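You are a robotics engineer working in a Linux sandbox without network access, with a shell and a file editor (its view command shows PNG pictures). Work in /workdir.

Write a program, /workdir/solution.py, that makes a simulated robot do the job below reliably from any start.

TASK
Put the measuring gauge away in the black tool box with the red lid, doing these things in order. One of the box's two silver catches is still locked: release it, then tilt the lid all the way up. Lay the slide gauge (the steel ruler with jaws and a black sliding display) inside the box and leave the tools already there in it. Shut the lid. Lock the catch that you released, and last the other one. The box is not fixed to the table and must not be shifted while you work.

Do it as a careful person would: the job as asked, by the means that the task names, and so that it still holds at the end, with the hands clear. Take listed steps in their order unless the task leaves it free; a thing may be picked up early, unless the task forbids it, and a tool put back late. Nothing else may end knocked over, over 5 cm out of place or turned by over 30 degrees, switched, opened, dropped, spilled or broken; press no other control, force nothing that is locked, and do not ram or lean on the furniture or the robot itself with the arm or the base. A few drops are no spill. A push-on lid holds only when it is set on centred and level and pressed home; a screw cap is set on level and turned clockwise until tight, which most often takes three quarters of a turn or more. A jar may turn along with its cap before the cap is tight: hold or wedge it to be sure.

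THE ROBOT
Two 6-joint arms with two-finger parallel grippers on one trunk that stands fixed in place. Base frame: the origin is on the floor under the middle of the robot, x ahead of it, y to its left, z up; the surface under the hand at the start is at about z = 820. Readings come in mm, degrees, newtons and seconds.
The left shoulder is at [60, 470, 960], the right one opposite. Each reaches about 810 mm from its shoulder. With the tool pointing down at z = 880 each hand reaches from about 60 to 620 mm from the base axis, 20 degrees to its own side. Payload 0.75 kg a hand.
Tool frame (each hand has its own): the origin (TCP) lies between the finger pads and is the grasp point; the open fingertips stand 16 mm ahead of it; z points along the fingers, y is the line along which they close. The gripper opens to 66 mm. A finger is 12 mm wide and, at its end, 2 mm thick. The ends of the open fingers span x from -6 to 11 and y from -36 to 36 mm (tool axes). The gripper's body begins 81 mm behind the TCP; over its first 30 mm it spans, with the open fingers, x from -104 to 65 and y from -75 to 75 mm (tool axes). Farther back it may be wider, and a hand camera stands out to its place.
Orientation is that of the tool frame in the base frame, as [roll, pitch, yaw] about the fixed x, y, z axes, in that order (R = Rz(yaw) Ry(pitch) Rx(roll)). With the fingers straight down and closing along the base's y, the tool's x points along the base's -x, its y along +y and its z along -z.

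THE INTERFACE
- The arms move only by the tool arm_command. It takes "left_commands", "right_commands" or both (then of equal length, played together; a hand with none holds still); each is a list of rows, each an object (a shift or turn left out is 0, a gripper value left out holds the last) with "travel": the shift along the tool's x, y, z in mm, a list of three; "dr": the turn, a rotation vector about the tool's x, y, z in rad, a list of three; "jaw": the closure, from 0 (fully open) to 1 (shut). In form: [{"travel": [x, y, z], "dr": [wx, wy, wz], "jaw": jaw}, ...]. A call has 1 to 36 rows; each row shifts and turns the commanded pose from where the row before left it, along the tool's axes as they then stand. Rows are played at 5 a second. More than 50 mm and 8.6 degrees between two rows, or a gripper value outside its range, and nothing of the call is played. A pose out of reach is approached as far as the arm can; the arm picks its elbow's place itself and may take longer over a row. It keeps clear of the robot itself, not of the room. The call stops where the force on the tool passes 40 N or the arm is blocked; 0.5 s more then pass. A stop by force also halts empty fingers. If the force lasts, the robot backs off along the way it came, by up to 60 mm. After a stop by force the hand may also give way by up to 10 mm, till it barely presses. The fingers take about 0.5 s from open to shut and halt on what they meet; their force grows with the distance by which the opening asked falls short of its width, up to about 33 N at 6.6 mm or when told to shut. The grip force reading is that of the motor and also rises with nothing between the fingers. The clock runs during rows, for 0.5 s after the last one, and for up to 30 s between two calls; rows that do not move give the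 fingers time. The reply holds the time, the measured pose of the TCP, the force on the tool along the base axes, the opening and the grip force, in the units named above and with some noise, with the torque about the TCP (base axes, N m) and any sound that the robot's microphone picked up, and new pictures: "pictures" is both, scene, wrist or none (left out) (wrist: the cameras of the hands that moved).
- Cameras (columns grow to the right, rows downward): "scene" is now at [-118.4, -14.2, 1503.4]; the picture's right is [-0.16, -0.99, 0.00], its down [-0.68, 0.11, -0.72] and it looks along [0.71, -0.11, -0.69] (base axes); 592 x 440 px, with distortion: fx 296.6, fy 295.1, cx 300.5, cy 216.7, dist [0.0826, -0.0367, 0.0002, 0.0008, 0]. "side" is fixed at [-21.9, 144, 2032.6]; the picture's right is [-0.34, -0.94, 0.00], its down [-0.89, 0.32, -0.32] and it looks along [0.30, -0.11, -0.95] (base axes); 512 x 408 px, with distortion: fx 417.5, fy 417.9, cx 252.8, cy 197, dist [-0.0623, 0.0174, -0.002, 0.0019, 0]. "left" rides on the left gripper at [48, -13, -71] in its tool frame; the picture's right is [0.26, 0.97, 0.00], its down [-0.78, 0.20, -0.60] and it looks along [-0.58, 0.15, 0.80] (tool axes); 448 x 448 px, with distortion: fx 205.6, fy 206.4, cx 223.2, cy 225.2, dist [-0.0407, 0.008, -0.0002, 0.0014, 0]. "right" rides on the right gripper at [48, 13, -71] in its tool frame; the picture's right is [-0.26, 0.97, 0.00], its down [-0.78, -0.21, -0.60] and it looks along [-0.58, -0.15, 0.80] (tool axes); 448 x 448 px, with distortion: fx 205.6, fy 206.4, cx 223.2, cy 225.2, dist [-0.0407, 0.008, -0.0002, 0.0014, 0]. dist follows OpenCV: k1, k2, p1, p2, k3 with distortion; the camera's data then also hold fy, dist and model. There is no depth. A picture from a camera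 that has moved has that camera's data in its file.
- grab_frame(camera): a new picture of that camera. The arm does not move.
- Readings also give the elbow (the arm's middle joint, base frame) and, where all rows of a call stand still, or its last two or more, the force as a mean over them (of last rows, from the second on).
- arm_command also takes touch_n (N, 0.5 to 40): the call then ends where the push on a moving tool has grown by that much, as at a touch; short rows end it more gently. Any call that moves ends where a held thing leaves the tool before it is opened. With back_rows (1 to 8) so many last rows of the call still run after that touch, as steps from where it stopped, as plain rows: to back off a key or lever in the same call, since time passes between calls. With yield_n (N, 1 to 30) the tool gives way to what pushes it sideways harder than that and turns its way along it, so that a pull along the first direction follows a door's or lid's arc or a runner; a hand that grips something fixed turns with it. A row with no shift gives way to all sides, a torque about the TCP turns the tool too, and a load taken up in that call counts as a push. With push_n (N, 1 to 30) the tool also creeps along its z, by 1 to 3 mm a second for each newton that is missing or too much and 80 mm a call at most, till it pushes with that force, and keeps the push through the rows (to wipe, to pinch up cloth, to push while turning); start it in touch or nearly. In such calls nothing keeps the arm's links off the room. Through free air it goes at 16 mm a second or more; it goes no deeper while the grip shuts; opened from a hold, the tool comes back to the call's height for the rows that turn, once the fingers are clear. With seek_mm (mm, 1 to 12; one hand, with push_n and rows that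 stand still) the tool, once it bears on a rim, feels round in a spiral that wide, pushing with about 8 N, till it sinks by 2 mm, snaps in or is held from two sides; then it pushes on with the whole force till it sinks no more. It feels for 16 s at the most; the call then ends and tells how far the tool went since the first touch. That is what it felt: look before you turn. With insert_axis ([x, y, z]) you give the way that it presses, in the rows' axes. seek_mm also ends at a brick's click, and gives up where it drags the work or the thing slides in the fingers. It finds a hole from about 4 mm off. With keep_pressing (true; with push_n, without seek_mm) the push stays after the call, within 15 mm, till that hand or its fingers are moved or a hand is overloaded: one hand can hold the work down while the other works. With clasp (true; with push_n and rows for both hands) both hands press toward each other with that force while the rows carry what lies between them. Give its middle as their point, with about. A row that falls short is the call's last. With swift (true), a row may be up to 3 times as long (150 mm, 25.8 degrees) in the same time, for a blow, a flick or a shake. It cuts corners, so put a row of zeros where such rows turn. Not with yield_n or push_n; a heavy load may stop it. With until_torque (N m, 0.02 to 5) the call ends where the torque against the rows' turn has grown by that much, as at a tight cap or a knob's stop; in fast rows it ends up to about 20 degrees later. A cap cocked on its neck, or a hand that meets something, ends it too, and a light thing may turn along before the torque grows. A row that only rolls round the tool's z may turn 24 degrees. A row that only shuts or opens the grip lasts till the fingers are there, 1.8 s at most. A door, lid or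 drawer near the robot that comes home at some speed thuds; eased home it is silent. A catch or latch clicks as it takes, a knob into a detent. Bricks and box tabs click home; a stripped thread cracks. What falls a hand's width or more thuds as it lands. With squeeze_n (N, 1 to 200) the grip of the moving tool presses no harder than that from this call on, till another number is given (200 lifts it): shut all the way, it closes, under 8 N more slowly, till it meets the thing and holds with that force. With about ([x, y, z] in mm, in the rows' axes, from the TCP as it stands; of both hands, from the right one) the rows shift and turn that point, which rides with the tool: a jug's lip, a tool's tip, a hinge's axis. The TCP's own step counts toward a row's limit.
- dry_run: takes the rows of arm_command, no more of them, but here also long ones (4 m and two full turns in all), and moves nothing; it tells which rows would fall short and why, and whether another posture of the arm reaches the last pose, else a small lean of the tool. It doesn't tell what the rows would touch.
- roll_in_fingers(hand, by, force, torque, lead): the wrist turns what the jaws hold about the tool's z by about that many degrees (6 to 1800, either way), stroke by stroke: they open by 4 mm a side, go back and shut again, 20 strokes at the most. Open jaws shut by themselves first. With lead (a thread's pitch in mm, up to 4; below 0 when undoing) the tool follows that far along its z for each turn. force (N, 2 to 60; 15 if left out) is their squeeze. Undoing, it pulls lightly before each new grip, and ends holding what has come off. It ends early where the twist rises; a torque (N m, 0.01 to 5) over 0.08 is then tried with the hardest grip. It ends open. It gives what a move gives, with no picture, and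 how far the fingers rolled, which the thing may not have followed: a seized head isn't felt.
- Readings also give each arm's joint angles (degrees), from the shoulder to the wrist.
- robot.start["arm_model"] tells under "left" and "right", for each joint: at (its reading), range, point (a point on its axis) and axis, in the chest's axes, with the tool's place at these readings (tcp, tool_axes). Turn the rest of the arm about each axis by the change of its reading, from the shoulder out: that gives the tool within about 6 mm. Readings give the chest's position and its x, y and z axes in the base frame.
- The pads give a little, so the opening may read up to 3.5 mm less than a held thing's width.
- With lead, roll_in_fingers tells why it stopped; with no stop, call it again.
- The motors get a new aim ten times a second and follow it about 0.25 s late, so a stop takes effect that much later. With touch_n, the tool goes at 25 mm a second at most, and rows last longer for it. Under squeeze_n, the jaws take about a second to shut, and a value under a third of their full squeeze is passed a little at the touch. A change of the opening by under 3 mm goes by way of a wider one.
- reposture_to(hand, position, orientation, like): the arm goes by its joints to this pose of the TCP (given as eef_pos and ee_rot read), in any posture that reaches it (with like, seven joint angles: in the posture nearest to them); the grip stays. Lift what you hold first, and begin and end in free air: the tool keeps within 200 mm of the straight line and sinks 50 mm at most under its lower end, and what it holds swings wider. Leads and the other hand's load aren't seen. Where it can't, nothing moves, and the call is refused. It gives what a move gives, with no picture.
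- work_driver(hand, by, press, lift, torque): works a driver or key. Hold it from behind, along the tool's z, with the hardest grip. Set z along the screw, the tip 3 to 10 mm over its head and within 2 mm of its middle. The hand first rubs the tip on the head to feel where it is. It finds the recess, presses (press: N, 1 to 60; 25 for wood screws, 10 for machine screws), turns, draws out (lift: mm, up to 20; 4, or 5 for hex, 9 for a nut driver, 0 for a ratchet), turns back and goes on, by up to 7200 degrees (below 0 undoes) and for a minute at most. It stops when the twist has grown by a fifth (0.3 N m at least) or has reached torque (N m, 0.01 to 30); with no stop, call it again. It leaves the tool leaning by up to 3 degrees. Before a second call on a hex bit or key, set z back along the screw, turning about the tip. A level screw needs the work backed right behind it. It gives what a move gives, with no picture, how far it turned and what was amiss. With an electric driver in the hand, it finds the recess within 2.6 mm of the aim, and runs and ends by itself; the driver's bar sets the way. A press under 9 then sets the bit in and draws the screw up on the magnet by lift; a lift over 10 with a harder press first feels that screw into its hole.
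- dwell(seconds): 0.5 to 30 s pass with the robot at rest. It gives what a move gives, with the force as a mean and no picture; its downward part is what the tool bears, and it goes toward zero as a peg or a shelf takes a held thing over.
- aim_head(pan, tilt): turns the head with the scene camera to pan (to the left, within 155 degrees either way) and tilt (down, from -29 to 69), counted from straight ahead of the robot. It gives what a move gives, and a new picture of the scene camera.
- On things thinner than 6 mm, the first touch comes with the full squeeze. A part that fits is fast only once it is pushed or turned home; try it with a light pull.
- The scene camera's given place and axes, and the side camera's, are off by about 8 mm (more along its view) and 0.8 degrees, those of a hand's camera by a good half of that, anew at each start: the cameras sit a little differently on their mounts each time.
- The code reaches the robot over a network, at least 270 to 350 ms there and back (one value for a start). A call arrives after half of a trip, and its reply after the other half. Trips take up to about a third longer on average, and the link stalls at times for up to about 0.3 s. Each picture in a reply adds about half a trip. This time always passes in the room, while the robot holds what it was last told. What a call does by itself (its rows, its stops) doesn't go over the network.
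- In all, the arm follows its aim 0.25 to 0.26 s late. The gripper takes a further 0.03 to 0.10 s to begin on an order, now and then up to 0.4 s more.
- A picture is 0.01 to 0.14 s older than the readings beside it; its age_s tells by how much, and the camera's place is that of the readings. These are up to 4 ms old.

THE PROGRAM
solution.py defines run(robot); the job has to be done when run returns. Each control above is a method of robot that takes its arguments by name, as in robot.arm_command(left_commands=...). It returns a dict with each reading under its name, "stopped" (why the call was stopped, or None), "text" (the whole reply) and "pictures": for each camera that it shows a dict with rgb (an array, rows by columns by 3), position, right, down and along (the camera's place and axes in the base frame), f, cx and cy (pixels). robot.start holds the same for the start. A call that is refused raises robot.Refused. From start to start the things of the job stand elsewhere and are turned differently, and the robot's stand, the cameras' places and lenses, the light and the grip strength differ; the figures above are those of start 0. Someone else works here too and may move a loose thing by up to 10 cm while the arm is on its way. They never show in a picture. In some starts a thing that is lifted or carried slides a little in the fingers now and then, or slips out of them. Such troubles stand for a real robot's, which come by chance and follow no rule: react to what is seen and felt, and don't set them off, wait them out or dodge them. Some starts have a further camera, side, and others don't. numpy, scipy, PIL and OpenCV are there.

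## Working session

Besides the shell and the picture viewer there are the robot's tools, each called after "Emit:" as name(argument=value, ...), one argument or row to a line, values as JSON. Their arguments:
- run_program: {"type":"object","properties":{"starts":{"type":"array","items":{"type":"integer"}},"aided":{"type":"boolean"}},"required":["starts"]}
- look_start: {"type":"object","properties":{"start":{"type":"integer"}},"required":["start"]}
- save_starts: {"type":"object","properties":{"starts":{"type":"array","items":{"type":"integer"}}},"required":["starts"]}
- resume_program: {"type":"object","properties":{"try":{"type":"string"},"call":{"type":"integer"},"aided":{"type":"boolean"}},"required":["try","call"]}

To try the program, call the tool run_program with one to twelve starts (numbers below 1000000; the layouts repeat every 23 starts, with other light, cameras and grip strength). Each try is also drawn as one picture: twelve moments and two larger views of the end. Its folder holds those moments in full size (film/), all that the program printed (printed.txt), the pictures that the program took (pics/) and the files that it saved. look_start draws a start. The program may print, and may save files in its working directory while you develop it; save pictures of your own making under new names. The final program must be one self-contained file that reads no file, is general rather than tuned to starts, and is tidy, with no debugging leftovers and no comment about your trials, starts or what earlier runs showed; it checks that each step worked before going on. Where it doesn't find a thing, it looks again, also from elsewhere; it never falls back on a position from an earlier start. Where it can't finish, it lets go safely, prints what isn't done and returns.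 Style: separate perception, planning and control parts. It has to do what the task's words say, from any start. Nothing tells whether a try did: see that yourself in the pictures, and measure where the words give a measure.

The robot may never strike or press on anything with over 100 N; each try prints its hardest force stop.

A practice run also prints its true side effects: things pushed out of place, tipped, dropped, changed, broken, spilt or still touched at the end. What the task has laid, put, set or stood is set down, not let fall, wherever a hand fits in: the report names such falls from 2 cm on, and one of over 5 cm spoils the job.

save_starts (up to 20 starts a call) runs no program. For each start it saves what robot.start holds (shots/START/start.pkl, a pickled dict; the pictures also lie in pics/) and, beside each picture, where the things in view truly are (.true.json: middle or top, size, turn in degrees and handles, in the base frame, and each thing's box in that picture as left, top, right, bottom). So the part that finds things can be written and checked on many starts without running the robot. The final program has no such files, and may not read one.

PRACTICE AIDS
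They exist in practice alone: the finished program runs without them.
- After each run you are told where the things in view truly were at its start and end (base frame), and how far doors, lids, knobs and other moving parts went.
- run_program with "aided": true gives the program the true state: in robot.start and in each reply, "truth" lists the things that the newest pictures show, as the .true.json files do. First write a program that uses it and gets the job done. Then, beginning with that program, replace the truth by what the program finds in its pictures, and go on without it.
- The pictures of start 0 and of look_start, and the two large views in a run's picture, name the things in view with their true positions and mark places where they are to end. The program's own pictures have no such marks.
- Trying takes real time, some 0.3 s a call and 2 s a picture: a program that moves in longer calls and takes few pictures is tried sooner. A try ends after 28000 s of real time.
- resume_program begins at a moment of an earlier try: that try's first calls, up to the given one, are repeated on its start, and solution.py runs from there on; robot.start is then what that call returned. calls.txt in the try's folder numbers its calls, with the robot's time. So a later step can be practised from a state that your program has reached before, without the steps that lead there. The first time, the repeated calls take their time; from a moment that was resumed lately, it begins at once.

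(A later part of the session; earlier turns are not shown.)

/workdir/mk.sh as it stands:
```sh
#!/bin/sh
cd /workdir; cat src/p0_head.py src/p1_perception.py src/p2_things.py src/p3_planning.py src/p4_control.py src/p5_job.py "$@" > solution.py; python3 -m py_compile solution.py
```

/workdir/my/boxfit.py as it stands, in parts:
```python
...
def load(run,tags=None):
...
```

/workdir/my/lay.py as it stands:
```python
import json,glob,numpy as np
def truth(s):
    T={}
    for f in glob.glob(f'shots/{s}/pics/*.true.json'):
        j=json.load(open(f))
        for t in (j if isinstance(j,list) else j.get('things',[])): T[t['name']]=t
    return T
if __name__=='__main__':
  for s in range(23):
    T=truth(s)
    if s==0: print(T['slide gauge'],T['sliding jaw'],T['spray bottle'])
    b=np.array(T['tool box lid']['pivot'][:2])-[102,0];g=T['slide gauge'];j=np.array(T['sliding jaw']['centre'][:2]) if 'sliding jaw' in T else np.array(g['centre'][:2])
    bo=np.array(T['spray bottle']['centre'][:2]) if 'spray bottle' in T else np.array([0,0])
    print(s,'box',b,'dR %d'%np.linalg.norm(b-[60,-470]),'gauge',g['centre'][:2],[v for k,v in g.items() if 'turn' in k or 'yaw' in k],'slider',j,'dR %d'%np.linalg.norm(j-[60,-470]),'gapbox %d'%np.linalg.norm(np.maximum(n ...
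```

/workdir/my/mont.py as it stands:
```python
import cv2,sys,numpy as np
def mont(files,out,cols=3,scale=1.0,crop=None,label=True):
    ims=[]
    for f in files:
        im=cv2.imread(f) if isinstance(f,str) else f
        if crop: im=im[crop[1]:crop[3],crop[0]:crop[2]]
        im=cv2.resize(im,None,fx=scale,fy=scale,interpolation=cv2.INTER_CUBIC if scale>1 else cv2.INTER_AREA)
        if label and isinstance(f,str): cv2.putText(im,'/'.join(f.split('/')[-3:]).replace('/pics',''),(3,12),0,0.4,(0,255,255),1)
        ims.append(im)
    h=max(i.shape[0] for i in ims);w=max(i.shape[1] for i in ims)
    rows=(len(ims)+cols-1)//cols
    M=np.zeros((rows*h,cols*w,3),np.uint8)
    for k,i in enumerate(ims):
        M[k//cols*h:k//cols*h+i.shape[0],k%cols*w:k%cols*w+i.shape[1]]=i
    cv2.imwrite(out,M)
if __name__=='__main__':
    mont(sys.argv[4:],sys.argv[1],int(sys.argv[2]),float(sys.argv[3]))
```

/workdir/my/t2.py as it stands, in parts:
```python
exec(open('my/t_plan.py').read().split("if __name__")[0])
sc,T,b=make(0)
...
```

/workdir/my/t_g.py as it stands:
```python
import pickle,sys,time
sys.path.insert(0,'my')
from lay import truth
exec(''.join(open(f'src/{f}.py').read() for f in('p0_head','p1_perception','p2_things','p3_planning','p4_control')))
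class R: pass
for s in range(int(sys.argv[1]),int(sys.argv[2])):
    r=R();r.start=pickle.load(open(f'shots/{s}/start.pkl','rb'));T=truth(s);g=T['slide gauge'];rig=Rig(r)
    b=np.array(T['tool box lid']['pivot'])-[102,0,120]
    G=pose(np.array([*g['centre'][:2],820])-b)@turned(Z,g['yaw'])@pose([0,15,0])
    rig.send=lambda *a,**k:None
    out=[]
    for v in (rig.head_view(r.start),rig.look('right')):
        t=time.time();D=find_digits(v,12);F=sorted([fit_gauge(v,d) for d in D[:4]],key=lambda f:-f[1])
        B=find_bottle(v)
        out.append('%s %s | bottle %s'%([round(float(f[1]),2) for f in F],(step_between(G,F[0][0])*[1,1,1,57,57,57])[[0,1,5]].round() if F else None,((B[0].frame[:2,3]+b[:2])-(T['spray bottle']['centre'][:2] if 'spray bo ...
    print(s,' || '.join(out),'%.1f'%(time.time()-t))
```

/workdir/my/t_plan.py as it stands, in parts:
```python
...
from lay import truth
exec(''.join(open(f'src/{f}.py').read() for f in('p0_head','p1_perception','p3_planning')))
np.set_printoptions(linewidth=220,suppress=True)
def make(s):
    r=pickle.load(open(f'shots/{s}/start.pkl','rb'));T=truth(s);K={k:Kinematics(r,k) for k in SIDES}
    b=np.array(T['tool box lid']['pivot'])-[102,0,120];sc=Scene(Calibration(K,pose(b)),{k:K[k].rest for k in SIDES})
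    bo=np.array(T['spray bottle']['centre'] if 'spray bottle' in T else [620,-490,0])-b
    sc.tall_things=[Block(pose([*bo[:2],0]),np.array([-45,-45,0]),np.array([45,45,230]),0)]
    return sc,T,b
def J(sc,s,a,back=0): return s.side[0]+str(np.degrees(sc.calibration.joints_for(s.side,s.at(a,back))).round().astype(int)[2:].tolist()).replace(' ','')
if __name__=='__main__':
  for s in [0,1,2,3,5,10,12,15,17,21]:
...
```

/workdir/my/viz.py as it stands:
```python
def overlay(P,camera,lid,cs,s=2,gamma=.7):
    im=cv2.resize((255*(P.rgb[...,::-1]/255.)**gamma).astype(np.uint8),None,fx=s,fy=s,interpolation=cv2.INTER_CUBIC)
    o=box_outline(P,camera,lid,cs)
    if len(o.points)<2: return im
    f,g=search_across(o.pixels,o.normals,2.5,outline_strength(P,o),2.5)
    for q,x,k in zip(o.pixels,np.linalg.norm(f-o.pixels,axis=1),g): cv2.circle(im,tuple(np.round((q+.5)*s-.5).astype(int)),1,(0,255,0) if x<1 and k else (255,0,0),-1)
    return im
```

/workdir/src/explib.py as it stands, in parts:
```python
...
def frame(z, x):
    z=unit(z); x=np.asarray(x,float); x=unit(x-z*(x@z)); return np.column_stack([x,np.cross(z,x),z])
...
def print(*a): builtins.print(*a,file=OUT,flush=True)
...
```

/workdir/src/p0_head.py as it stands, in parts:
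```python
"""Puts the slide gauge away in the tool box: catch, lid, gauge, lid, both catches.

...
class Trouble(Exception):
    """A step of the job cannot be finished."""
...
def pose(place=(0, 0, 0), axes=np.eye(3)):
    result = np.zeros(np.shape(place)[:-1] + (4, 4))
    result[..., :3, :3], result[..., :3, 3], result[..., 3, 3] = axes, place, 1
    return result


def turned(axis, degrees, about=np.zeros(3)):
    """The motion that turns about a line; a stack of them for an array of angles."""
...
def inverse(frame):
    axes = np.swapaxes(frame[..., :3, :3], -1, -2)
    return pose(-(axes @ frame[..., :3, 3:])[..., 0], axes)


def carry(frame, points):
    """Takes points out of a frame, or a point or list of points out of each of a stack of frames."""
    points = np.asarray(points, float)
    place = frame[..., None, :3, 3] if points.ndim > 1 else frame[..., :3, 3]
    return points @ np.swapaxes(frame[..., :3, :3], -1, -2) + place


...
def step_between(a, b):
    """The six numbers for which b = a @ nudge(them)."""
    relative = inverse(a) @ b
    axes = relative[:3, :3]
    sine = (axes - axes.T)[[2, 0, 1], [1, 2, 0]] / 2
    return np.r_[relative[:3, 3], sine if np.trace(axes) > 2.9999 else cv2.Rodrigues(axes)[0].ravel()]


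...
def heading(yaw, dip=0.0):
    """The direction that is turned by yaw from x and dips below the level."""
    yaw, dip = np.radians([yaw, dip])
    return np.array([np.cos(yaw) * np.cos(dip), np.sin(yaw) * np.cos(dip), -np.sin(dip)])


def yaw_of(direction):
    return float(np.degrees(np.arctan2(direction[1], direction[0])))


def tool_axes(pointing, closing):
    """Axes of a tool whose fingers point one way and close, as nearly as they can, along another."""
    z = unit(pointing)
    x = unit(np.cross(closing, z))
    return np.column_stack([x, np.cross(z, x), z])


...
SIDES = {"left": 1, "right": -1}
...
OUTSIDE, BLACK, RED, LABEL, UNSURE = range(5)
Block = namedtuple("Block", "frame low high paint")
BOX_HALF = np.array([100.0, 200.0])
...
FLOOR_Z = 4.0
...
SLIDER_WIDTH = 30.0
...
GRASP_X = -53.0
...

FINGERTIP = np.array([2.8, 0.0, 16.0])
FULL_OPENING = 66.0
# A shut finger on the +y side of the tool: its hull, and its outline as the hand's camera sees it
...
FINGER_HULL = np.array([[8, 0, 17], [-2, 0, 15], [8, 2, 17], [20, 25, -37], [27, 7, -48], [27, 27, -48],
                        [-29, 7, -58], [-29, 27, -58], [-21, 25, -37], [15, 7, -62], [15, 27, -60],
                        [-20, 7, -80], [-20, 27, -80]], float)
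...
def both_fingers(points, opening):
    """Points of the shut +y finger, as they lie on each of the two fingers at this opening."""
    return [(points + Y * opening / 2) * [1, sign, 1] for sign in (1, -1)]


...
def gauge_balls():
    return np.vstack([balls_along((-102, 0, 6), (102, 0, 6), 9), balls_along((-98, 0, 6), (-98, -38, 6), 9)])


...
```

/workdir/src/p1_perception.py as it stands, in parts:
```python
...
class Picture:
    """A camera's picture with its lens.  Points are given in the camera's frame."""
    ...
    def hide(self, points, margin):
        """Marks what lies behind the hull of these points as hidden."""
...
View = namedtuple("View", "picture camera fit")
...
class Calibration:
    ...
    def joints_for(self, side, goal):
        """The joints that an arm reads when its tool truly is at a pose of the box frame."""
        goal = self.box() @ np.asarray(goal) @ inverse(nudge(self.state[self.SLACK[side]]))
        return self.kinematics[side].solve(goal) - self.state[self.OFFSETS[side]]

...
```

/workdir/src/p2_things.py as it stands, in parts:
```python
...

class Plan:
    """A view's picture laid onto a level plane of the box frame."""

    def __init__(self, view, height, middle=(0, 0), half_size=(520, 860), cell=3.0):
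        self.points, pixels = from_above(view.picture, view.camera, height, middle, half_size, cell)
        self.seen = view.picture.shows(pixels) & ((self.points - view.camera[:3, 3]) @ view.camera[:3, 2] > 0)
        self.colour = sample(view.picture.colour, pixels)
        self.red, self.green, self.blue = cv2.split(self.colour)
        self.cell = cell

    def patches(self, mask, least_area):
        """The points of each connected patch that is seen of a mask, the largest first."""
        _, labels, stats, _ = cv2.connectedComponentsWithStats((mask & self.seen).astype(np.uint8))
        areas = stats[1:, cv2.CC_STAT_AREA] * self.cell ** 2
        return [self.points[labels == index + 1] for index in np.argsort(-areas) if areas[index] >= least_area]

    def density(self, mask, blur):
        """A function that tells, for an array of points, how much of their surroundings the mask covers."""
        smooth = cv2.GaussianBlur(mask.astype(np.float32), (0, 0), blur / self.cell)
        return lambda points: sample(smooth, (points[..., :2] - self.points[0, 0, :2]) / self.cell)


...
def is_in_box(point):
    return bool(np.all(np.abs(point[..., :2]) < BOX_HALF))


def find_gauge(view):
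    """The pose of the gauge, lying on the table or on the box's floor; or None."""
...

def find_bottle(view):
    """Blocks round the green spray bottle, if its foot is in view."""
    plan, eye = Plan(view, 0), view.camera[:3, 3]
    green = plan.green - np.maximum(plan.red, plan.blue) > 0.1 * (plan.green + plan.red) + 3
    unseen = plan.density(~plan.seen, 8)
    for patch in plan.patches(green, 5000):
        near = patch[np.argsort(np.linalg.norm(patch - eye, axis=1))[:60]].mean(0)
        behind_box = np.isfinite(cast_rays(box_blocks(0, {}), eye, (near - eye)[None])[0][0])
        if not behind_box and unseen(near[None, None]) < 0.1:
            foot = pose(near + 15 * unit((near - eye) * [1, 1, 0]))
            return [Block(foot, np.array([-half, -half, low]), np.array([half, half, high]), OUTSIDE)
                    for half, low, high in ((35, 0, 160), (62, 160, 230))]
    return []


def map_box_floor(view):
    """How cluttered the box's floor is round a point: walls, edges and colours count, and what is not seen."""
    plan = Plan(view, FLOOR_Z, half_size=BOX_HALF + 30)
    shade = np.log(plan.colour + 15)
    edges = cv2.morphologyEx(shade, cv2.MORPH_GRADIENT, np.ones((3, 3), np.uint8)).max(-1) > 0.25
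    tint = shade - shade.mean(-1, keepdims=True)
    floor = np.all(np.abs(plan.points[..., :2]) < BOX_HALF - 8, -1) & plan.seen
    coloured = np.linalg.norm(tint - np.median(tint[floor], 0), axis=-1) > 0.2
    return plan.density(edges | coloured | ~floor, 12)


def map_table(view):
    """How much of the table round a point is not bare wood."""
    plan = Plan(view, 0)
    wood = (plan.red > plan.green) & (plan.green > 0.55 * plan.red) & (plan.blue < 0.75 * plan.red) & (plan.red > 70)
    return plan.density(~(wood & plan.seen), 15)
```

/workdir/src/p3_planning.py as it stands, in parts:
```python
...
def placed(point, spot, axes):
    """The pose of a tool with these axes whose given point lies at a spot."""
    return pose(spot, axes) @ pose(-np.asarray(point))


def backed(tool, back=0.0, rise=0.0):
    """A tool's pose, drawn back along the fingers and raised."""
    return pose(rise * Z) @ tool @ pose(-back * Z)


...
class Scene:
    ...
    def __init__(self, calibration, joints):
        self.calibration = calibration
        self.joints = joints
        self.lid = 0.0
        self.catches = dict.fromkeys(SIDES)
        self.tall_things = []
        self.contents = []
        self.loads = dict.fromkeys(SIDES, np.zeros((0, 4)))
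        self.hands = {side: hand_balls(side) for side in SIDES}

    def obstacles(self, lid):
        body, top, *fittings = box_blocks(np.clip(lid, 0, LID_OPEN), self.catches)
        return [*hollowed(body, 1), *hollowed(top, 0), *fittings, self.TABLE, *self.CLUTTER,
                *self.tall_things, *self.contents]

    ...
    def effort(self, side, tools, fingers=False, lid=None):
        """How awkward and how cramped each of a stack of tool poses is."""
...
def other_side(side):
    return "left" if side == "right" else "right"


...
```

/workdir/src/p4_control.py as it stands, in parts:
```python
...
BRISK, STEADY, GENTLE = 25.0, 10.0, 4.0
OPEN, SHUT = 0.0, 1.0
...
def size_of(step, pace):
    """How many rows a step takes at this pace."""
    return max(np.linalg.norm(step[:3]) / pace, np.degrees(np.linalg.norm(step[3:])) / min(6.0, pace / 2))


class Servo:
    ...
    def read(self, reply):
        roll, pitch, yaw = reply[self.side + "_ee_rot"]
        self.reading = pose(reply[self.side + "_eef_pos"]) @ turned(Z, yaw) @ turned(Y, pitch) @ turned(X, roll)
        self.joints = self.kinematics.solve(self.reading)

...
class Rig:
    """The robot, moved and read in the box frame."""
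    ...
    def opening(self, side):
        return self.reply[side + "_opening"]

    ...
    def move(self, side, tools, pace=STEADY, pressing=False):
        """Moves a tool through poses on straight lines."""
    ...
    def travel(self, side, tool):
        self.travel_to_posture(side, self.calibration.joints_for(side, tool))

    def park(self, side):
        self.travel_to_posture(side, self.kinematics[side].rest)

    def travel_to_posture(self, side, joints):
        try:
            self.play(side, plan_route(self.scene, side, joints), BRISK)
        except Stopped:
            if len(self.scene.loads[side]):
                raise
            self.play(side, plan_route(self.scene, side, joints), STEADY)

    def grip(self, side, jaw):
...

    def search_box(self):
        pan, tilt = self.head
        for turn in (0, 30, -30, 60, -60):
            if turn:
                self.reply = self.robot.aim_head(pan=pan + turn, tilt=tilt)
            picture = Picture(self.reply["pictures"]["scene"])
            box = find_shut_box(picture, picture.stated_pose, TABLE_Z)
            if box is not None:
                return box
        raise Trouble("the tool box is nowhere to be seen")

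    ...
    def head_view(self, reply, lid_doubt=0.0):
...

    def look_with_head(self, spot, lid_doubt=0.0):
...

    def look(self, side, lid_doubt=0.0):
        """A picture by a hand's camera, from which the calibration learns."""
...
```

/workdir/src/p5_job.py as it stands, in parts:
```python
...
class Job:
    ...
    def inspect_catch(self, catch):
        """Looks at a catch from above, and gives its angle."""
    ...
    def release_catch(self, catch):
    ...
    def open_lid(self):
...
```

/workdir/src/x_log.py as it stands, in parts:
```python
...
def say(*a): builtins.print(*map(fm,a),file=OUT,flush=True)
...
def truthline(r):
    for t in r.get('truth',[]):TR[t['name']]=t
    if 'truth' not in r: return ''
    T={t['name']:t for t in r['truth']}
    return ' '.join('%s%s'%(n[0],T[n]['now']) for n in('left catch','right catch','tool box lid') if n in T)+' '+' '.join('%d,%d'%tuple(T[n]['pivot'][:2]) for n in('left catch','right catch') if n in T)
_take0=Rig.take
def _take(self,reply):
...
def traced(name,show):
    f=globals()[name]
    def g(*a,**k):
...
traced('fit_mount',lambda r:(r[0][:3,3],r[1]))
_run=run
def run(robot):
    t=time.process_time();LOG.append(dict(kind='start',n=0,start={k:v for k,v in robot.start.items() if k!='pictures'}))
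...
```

```bash
cd /workdir && cat > my/t3.py <<'EOF'
exec(open('my/t_g.py').read().split('for s in range')[0])
from mont import mont
from viz import *
exec(open('my/viz.py').read())
ims=[]
for s in (0,4,22):
    r=R();r.start=pickle.load(open(f'shots/{s}/start.pkl','rb'));T=truth(s);rig=Rig(r);rig.send=lambda *a,**k:None
    b=np.array(T['tool box lid']['pivot'])-[102,0,120];c=np.array(T['spray bottle']['centre'])-b
    for v in (rig.head_view(r.start),rig.look('right')):
        p=Plan(v,0,c[:2]+[100,-30],(200,120),1.5);im=p.colour.astype(np.uint8)[...,::-1].copy()
        green=p.green-np.maximum(p.red,p.blue)>0.1*(p.green+p.red)+3
        im[cv2.Canny(green.astype(np.uint8)*255,1,2)>0]=(255,0,255);cv2.circle(im,(67,100),3,(0,0,255),-1);ims.append(im)
mont(ims,'my/b.png',6)
L=pickle.load(open('runs/010_start2/log.pkl','rb'));ims=[]
for e in L:
    if e['kind']=='view' and e['n'] in(33,50,54):
        P=Picture(e['pic']);P.hidden=np.unpackbits(e['hidden']).reshape(P.hidden.shape)
        if e['n']==54: ims.append(overlay(P,e['camera'],e['fit'][2],e['catches'],4)[200:900,600:1400])
        else: ims.append(overlay(P,e['camera'],e['fit'][2],e['catches'],1.3))
mont(ims,'my/a.png',3);mont(['my/b.png','my/a.png'],'my/c.png',1,label=False)
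a=cv2.imread('my/a.png');b=cv2.imread('my/b.png');a=np.hstack([a[:,:582],a[:,800:1382],a[:,1600:]]);cv2.imwrite('my/c.png',np.vstack([cv2.resize(a,(b.shape[1],a.shape[0]*b.shape[1]//a.shape[1]),interpolation=cv2.INTER_AREA),b]))
EOF
OMP_NUM_THREADS=1 timeout 500 python3 my/t3.py
```

```text
(no output)
```

View /workdir/my/c.png

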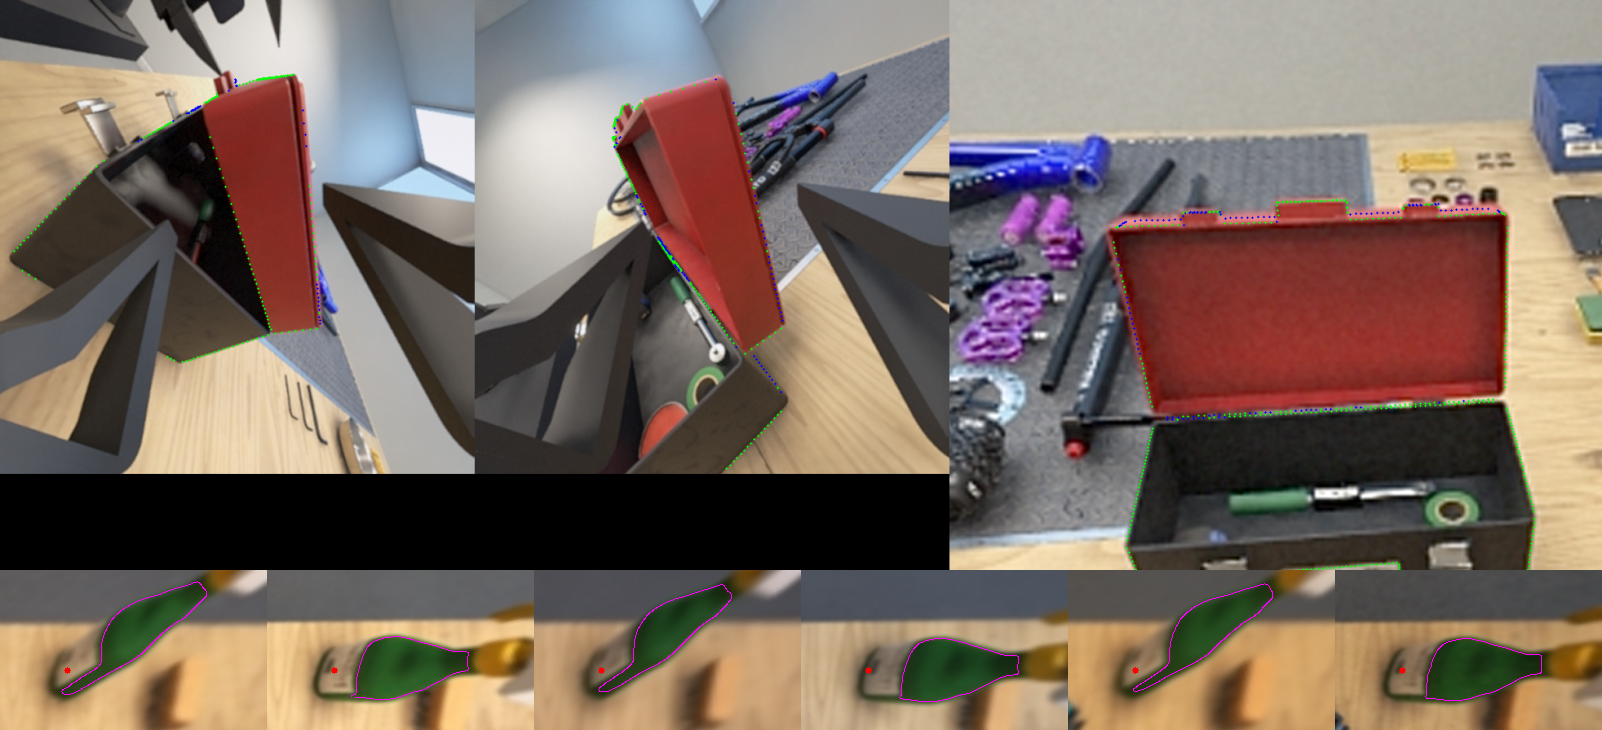

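```bash
cd /workdir && python3 - <<'EOF'
s=open('src/p2_things.py').read()
a=s.index('def find_bottle(');b=s.index('def map_box_floor(')
s=s[:a]+'''def find_bottle(view):
    """Blocks round the body and the head of the green spray bottle, if it is in view."""
    plan = Plan(view, BOTTLE_GREEN_Z)
    green = plan.green - np.maximum(plan.red, plan.blue) > 0.1 * (plan.green + plan.red) + 3
    beside_box = np.abs(plan.points[..., 1]) > BOX_HALF[1] + 30
    return [Block(pose(patch.mean(0) * [1, 1, 0]), np.array([-half, -half, low]), np.array([half, half, high]), OUTSIDE)
            for patch in plan.patches(green & beside_box, 4000)[:1] for half, low, high in BOTTLE_PARTS]


'''+s[b:]
s=s.replace('class Plan:','class TopView:').replace('Plan(','TopView(').replace('plan.','top.').replace('plan =','top =')
open('src/p2_things.py','w').write(s)
s=open('src/p0_head.py').read()
s=s.replace('''
FINGERTIP =''','''
# The spray bottle: the height of its green part's middle, and its body and head (half width, from, to).
BOTTLE_GREEN_Z = 97.0
BOTTLE_PARTS = [(34, 0, 160), (55, 160, 228)]

FINGERTIP =''',1)
open('src/p0_head.py','w').write(s)
s=open('src/p3_planning.py').read()
s+='''def plan_overlook(scene, spot, sides=SIDES):
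    """A hand, and a pose from which its camera looks down along the box's length at a spot."""
    options = [(side, placed(FINGERTIP, (spot[0], spot[1] + SIDES[side] * (150 - dip), 205),
                             tool_axes(heading(-SIDES[side] * yaw, dip), SIDES[side] * X)), (80 - dip) / 10)
               for side in sides for dip in (80, 70, 60) for yaw in (90, 60)]
    return cheapest(options, lambda o: o[2] + scene.effort(o[0], [o[1]], fingers=True)[0], "look there")[:2]


Carriage = namedtuple("Carriage", "side grasp place")
HOVER = (60.0, 15.0)
OVER_THE_RIM = (110.0, 55.0)
OVER_THE_FLOOR = (0.0, 38.0)


def gauge_grasps():
    """Tool poses in the gauge's frame that pinch its slider, and a price for each."""
    tilt, lean, flip = np.transpose(list(itertools.product(range(-30, 31, 10), (0, 12, -12), (0, 180))))
    height = 1.5 + 0.08 * np.abs(tilt) + 0.3 * np.abs(lean)
    tools = (pose(GRASP_X * X + height[:, None] * Z) @ turned(X, lean) @ turned(Y, tilt) @ turned(Z, flip)
             @ placed(FINGERTIP, (0, 0, 0), tool_axes(-Z, Y)))
    return tools, (tilt / 20) ** 2 + np.abs(lean) / 3


def freest(places, clutter, count):
    """The places for the gauge where least lies under it, and a price for each."""
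    places = np.array([pose(spot) @ turned(Z, yaw) for *spot, yaw in places])
    under = clutter(carry(places, gauge_balls()[:, :3]))
    prices = 30 * under.mean(1) + 20 * under.max(1)
    best = np.argsort(prices)[:count]
    return places[best], prices[best] - prices.min()


def plan_carriage(scene, gauge, floor_clutter, table_clutter):
    """Which hand takes the gauge, how, and where to: into the box, or else to the table within better reach."""
    grasps, grasp_prices = gauge_grasps()

    def efforts(places, approaches):
        """Indexed by hand, place and grasp."""
        tools = (places[:, None] @ grasps).reshape(-1, 4, 4)
        result = np.zeros((len(SIDES), len(tools)))
        for cost, side in zip(result, SIDES):
            for approach in ((0, 0), *approaches):
                fine = np.isfinite(cost)
                cost[fine] = np.maximum(cost[fine], scene.effort(side, backed(tools[fine], *approach)))
        return result.reshape(len(SIDES), len(places), len(grasps))

    def best(costs, places):
        hand, place, grasp = np.unravel_index(costs.argmin(), costs.shape)
        return costs.min(), Carriage(list(SIDES)[hand], grasps[grasp], places[place])

    taking = efforts(gauge[None], [HOVER]) + grasp_prices
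    beds, bed_prices = map(np.concatenate, zip(*(
        freest(itertools.product(range(-15, 16, 5), range(-60, 61, 10), [FLOOR_Z], (yaw - 6, yaw, yaw + 6)),
               floor_clutter, 25) for yaw in (90, -90))))
    laying = efforts(beds, [OVER_THE_FLOOR, OVER_THE_RIM]) + bed_prices[:, None]
    options = [best(taking + laying, beds)]
    if options[0][0] > RELAY_PRICE:
        spots, spot_prices = freest(itertools.product(range(-260, 61, 40), range(-400, 401, 50), [0], range(0, 360, 45)),
                                    table_clutter, 150)
        at_spots = efforts(spots, [HOVER])
        onward = (at_spots + grasp_prices + laying.min(1, keepdims=True)).min((0, 2))
        options.append(best(taking + at_spots + (spot_prices + onward + RELAY_PRICE)[:, None], spots))
    return cheapest(options, lambda option: option[0], "carry the gauge")[1]


'''
s=s.replace("    return places[best], prices[best] - prices.min()","    return places[best], prices[best]").replace("OVER_THE_FLOOR = (0.0, 38.0)\n","OVER_THE_FLOOR = (0.0, 38.0)\nRELAY_PRICE = 12.0\n")
s=s.replace("        self.contents = []\n","").replace(""", *self.CLUTTER,
                *self.tall_things, *self.contents]""",", *self.CLUTTER, *self.tall_things]")
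open('src/p3_planning.py','w').write(s)

s=open('src/p5_job.py').read()
s=s.rstrip('\n')+'''

    def views_of_table(self, side):
        """Ever more views in which the gauge may show, the handiest first."""
        rig = self.rig
        yield rig.look(side)
        yield rig.look_with_head((0, -300, 0))
        rig.park(side)
        for y in (-300, 300):
            yield rig.look_with_head((0, y, 0))
        for spot in ((0, 0), (-80, -400), (80, -330), (-200, -100), (-200, 100), (-80, 330)):
            try:
                yield self.overlook(spot)[1]
            except Trouble:
                continue

    def overlook(self, spot):
        for side in SIDES:
            self.rig.park(side)
        side, tool = plan_overlook(self.scene, spot)
        self.rig.travel(side, tool)
        return side, self.rig.look(side)

    def search_gauge(self, side):
        for view in self.views_of_table(side):
            self.scene.tall_things = self.scene.tall_things or find_bottle(view)
            gauge = find_gauge(view)
            if gauge is not None:
                return gauge
        raise Trouble("the gauge is nowhere to be seen")

    def holds_gauge(self, side):
        return abs(self.rig.opening(side) - SLIDER_WIDTH + 2) < 6

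    def pick(self, carriage, gauge):
        """Takes the gauge up, unless it turns out to lie elsewhere."""
        rig, (side, grasp, _) = self.rig, carriage
        rig.park(other_side(side))
        rig.travel(side, backed(gauge @ grasp, *HOVER))
        for rise in (24, 4, None):
            seen = find_gauge(rig.look(side))
            if seen is None or size_of(step_between(gauge, seen), 25) > (2 if rise == 24 else 0.8):
                rig.move(side, [backed(gauge @ grasp, *HOVER)])
                return False
            if rise:
                gauge = seen
                rig.move(side, [backed(gauge @ grasp, rise=rise)], STEADY if rise > 10 else GENTLE)
        rig.move(side, [backed(gauge @ grasp, rise=-4)], GENTLE, pressing=True)
        rig.grip(side, SHUT)
        if self.holds_gauge(side):
            self.scene.loads[side] = np.c_[carry(inverse(grasp), gauge_balls()[:, :3]), gauge_balls()[:, 3]]
            rig.move(side, [backed(gauge @ grasp, rise=15)], GENTLE)
            rig.look(side)
        else:
            rig.grip(side, OPEN)
        rig.move(side, [backed(gauge @ grasp, *HOVER)])
        return self.holds_gauge(side)

    def lay(self, carriage):
        rig, (side, grasp, place) = self.rig, carriage
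        tool = place @ grasp
        rig.travel(side, backed(tool, *(OVER_THE_RIM if is_in_box(place[:3, 3]) else HOVER)))
        rig.look(side)
        rig.move(side, [backed(tool, *OVER_THE_FLOOR)])
        rig.look(side)
        rig.move(side, [backed(tool, rise=10)], GENTLE)
        rig.move(side, [backed(tool, rise=-6)], GENTLE, pressing=True)
        rig.grip(side, 0.3)
        self.scene.loads[side] = np.zeros((0, 4))
        rig.move(side, [backed(tool, *OVER_THE_FLOOR)], GENTLE * 1.5)
        rig.move(side, [backed(tool, *OVER_THE_RIM)])
        rig.grip(side, OPEN)

    def stow_gauge(self):
        rig = self.rig
        view = rig.look_with_head((0, -200, 0))
        self.scene.tall_things, table = find_bottle(view) or find_bottle(rig.look("right")), map_table(view)
        side, view = self.overlook((-10, 0))
        floor = map_box_floor(view)
        laid = False
        for _ in range(10):
            gauge = self.search_gauge(side)
            if laid and is_in_box(gauge[:3, 3]):
                return
            carriage = plan_carriage(self.scene, gauge, floor, table)
            side, laid = carriage.side, self.pick(carriage, gauge)
            if laid:
                self.lay(carriage)
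        raise Trouble("the gauge cannot be got into the box")


'''
open('src/p5_job.py','w').write(s)
s=open('src/p4_control.py').read()
s=s.replace('''        self.travel_to_posture(side, self.kinematics[side].rest)
''','''        rest = self.kinematics[side].rest
        if np.abs(self.servos[side].joints - rest).max() > 0.05:
            self.travel_to_posture(side, rest)
''')
open('src/p4_control.py','w').write(s)
s=open('src/x_log.py').read()
s=s.replace("_run=run\n","""traced('find_gauge',lambda g:[None] if g is None else (g[:3,3],yaw_of(g[:3,0])))
traced('plan_carriage',lambda c:(c.side,'point',c.grasp[:3,2]*10,'x',c.grasp[:3,0]*10,'place',c.place[:3,3],yaw_of(c.place[:3,0])))
traced('find_bottle',lambda b:[b[0].frame[:2,3]] if b else [None])
_grip0=Rig.grip
def _grip(self,side,*a,**k):
    _grip0(self,side,*a,**k);say(NCALL[0],'grip',a,self.opening(side),self.reply[side+'_grasp_force'],carry(self.tool(side),FINGERTIP),truthline(self.reply))
Rig.grip=_grip
_run=run
""").replace("""for n in('left catch','right catch') if n in T)
""","""for n in('left catch','right catch') if n in T)+(' G%d,%d,%d'%tuple(T['slide gauge']['centre'])+' y%s t%s'%(T['slide gauge']['yaw'],T['slide gauge']['tilt']) if 'slide gauge' in T else '')
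""")
open('src/x_log.py','w').write(s)
EOF
cat > src/e7.py <<'EOF'
def run(robot):
    j=Job(robot)
    j.inspect_catch('right');j.rig.park('right');j.inspect_catch('left');j.release_catch('left')
    j.open_lid();j.stow_gauge()
EOF
./mk.sh src/e7.py src/x_log.py
cat > my/t4.py <<'EOF'
exec(open('my/t_plan.py').read().split("if __name__")[0].replace("'p3_planning'","'p2_things','p3_planning'"))
L=pickle.load(open('runs/007_start0/log.pkl','rb'));e=L[91];P=Picture(e['r']['pictures']['right']);M=e['M']['right']
for h in both_fingers(FINGER_HULL,66):P.hide(carry(inverse(M),h),5)
v=View(P,e['tool']['right']@M,None);floor=map_box_floor(v);tv=TopView(v,4,half_size=BOX_HALF+30,cell=1)
ims=[tv.colour[...,::-1].astype(np.uint8),cv2.cvtColor((floor(tv.points)*255).astype(np.uint8),cv2.COLOR_GRAY2BGR)]
c0=cheapest
def cheapest(o,c,w):
    o=list(o)
    if 'gauge' in w: print('   costs',[round(float(x[0]),1) for x in o],end=' ')
    return c0(o,c,w)
for s in range(23):
    sc,T,b=make(s);sc.lid=105;sc.catches={'left':70,'right':70};g=T['slide gauge'];t=time.time()
    r=pickle.load(open(f'shots/{s}/start.pkl','rb'));P=Picture(r['pictures']['scene']);hv=View(P,pose(-b)@P.stated_pose,None);table=map_table(hv)
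    if s==15: tv=TopView(hv,0,cell=1720/460);ims+=[tv.colour[:460,:,::-1].astype(np.uint8),cv2.cvtColor((table(tv.points)*255).astype(np.uint8),cv2.COLOR_GRAY2BGR)[:460]]
    G=pose(np.array([*g['centre'][:2],820])-b)@turned(Z,g['yaw'])@pose([0,19,0])
    c=plan_carriage(sc,G,floor,table);o=plan_overlook(sc,(-10,0))
    print(s,b[:2],c.side,c.grasp[:3,2].round(2),c.grasp[0,0].round(),c.place[:3,3],round(yaw_of(c.place[:3,0])),np.degrees(sc.calibration.joints_for(c.side,[G@c.grasp,c.place@c.grasp]))[:,2:].round().astype(int).tolist(),o[0],o[1][:3,2].round(1),'%.1fs'%(time.time()-t))
cv2.imwrite('my/a.png',np.hstack(ims))
EOF
OMP_NUM_THREADS=1 timeout 560 python3 my/t4.py
```

```text
   costs [5.1] 0 [390.  20.] right [ 0.17  0.   -0.98] 1.0 [ 0. 50.  4.] 84 [[112, -2, 60, -7], [58, 5, 66, 148]] left [ 0.  -0.2 -1. ] 1.5s
   costs [9.9] 1 [460.  93.] right [ 0.5   0.   -0.87] 1.0 [ 0. 40.  4.] 84 [[108, 27, 67, 43], [41, 20, 57, 137]] left [ 0.  -0.2 -1. ] 1.0s
   costs [9.0] 2 [510.  30.] right [ 0.5   0.   -0.87] 1.0 [ 0. 40.  4.] 84 [[108, -21, 72, -32], [47, 24, 57, 127]] left [ 0.2 -0.3 -0.9] 0.7s
   costs [3.9] 3 [364. -30.] right [ 0.  0. -1.] -1.0 [ 0. 50.  4.] 84 [[118, 0, 48, 66], [66, 0, 71, -28]] left [ 0.1 -0.2 -1. ] 1.5s
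   costs [6.0] 4 [429.  20.] right [ 0.17  0.   -0.98] 1.0 [ 0. 40.  4.] 84 [[132, -14, 39, -106], [50, 6, 70, 145]] left [ 0.1 -0.2 -1. ] 1.2s
   costs [6.3] 5 [369.  70.] right [ 0.34  0.   -0.94] -1.0 [ 0. 50.  4.] 84 [[109, -9, 31, 20], [57, 10, 56, -31]] left [ 0.  -0.2 -1. ] 1.4s
   costs [4.9] 6 [414.  20.] right [ 0.17  0.   -0.98] -1.0 [ 0. 40.  4.] 84 [[142, -2, 31, 7], [53, 6, 69, -34]] left [ 0.  -0.2 -1. ] 1.2s
   costs [5.3] 7 [460. -12.] right [ 0.17  0.   -0.98] 1.0 [ 0. 40.  4.] 84 [[90, -1, 69, -6], [52, 7, 70, 140]] right [ 0.1  0.2 -1. ] 1.0s
   costs [5.8] 8 [428.  20.] right [ 0.17  0.   -0.98] 1.0 [ 0. 40.  4.] 84 [[128, -9, 52, -40], [51, 6, 70, 145]] left [ 0.1 -0.2 -1. ] 1.2s
   costs [6.2] 9 [379.  70.] right [ 0.34  0.   -0.94] -1.0 [ 0. 50.  4.] 84 [[99, -21, 64, 122], [55, 11, 58, -32]] left [ 0.  -0.2 -1. ] 1.5s
   costs [8.1] 10 [435.  70.] right [ 0.34  0.   -0.94] 1.0 [ 0. 40.  4.] 84 [[132, -18, 23, -144], [43, 12, 64, 144]] left [ 0.  -0.2 -1. ] 1.3s
   costs [4.8] 11 [363.  20.] right [ 0.17  0.   -0.98] -1.0 [ 0. 50.  4.] 84 [[130, -14, 46, 108], [63, 5, 64, -29]] left [ 0.  -0.2 -1. ] 1.5s
   costs [4.1] 12 [460. -86.] right [ 0.  0. -1.] 1.0 [ 0. 40.  4.] 84 [[131, 0, 44, -122], [63, 0, 72, 139]] right [ 0.   0.2 -1. ] 0.9s
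   costs [4.8] 13 [390.  20.] right [ 0.17  0.   -0.98] -1.0 [ 0. 50.  4.] 84 [[146, -15, 40, 97], [56, 5, 67, -31]] left [ 0.  -0.2 -1. ] 1.3s
   costs [5.1] 14 [423.  20.] right [ 0.17  0.   -0.98] 1.0 [ 0. 40.  4.] 84 [[123, -13, 42, -109], [52, 6, 69, 145]] left [ 0.1 -0.2 -1. ] 1.1s
   costs [inf, 15.8] 15 [460. 178.] right [ 0.  0. -1.] 1.0 [-220. -150.    0.] 90 [[115, 0, 49, -12], [85, 0, 62, 158]] left [ 0.  -0.2 -1. ] 5.4s
   costs [4.8] 16 [458. -30.] right [ 0.17  0.   -0.98] -1.0 [ 0. 50.  4.] 84 [[114, 3, 40, -14], [53, 7, 69, -40]] right [ 0.1  0.2 -1. ] 1.0s
   costs [inf, 17.8] 17 [460.  57.] right [-0.17  0.   -0.98] -1.0 [-220.    0.    0.] 90 [[87, 10, 65, 62], [61, -3, 82, -19]] left [ 0.1 -0.2 -1. ] 5.2s
   costs [6.4] 18 [460.   2.] right [ 0.34  0.   -0.94] -1.0 [ 0. 50.  4.] 84 [[137, -31, 30, 73], [56, 14, 60, -44]] left [ 0.2 -0.3 -0.9] 0.9s
   costs [6.2] 19 [460.  -3.] right [ 0.34  0.   -0.94] -1.0 [ 0. 50.  4.] 84 [[143, -28, 46, 122], [58, 14, 59, -44]] left [ 0.2 -0.3 -0.9] 0.7s
   costs [5.0] 20 [415.  20.] right [ 0.17  0.   -0.98] -1.0 [ 0. 40.  4.] 84 [[102, -8, 61, 137], [52, 6, 69, -34]] left [ 0.  -0.2 -1. ] 1.2s
   costs [4.8] 21 [428. -30.] right [ 0.17  0.   -0.98] -1.0 [ 0. 50.  4.] 84 [[135, 1, 32, -6], [63, 6, 64, -38]] right [ 0.1  0.2 -1. ] 1.2s
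   costs [8.1] 22 [460. -11.] right [ 0.17  0.   -0.98] -1.0 [-5. 40.  4.] 84 [[92, -5, 67, 155], [51, 6, 70, -39]] right [ 0.1  0.2 -1. ] 1.0s
```

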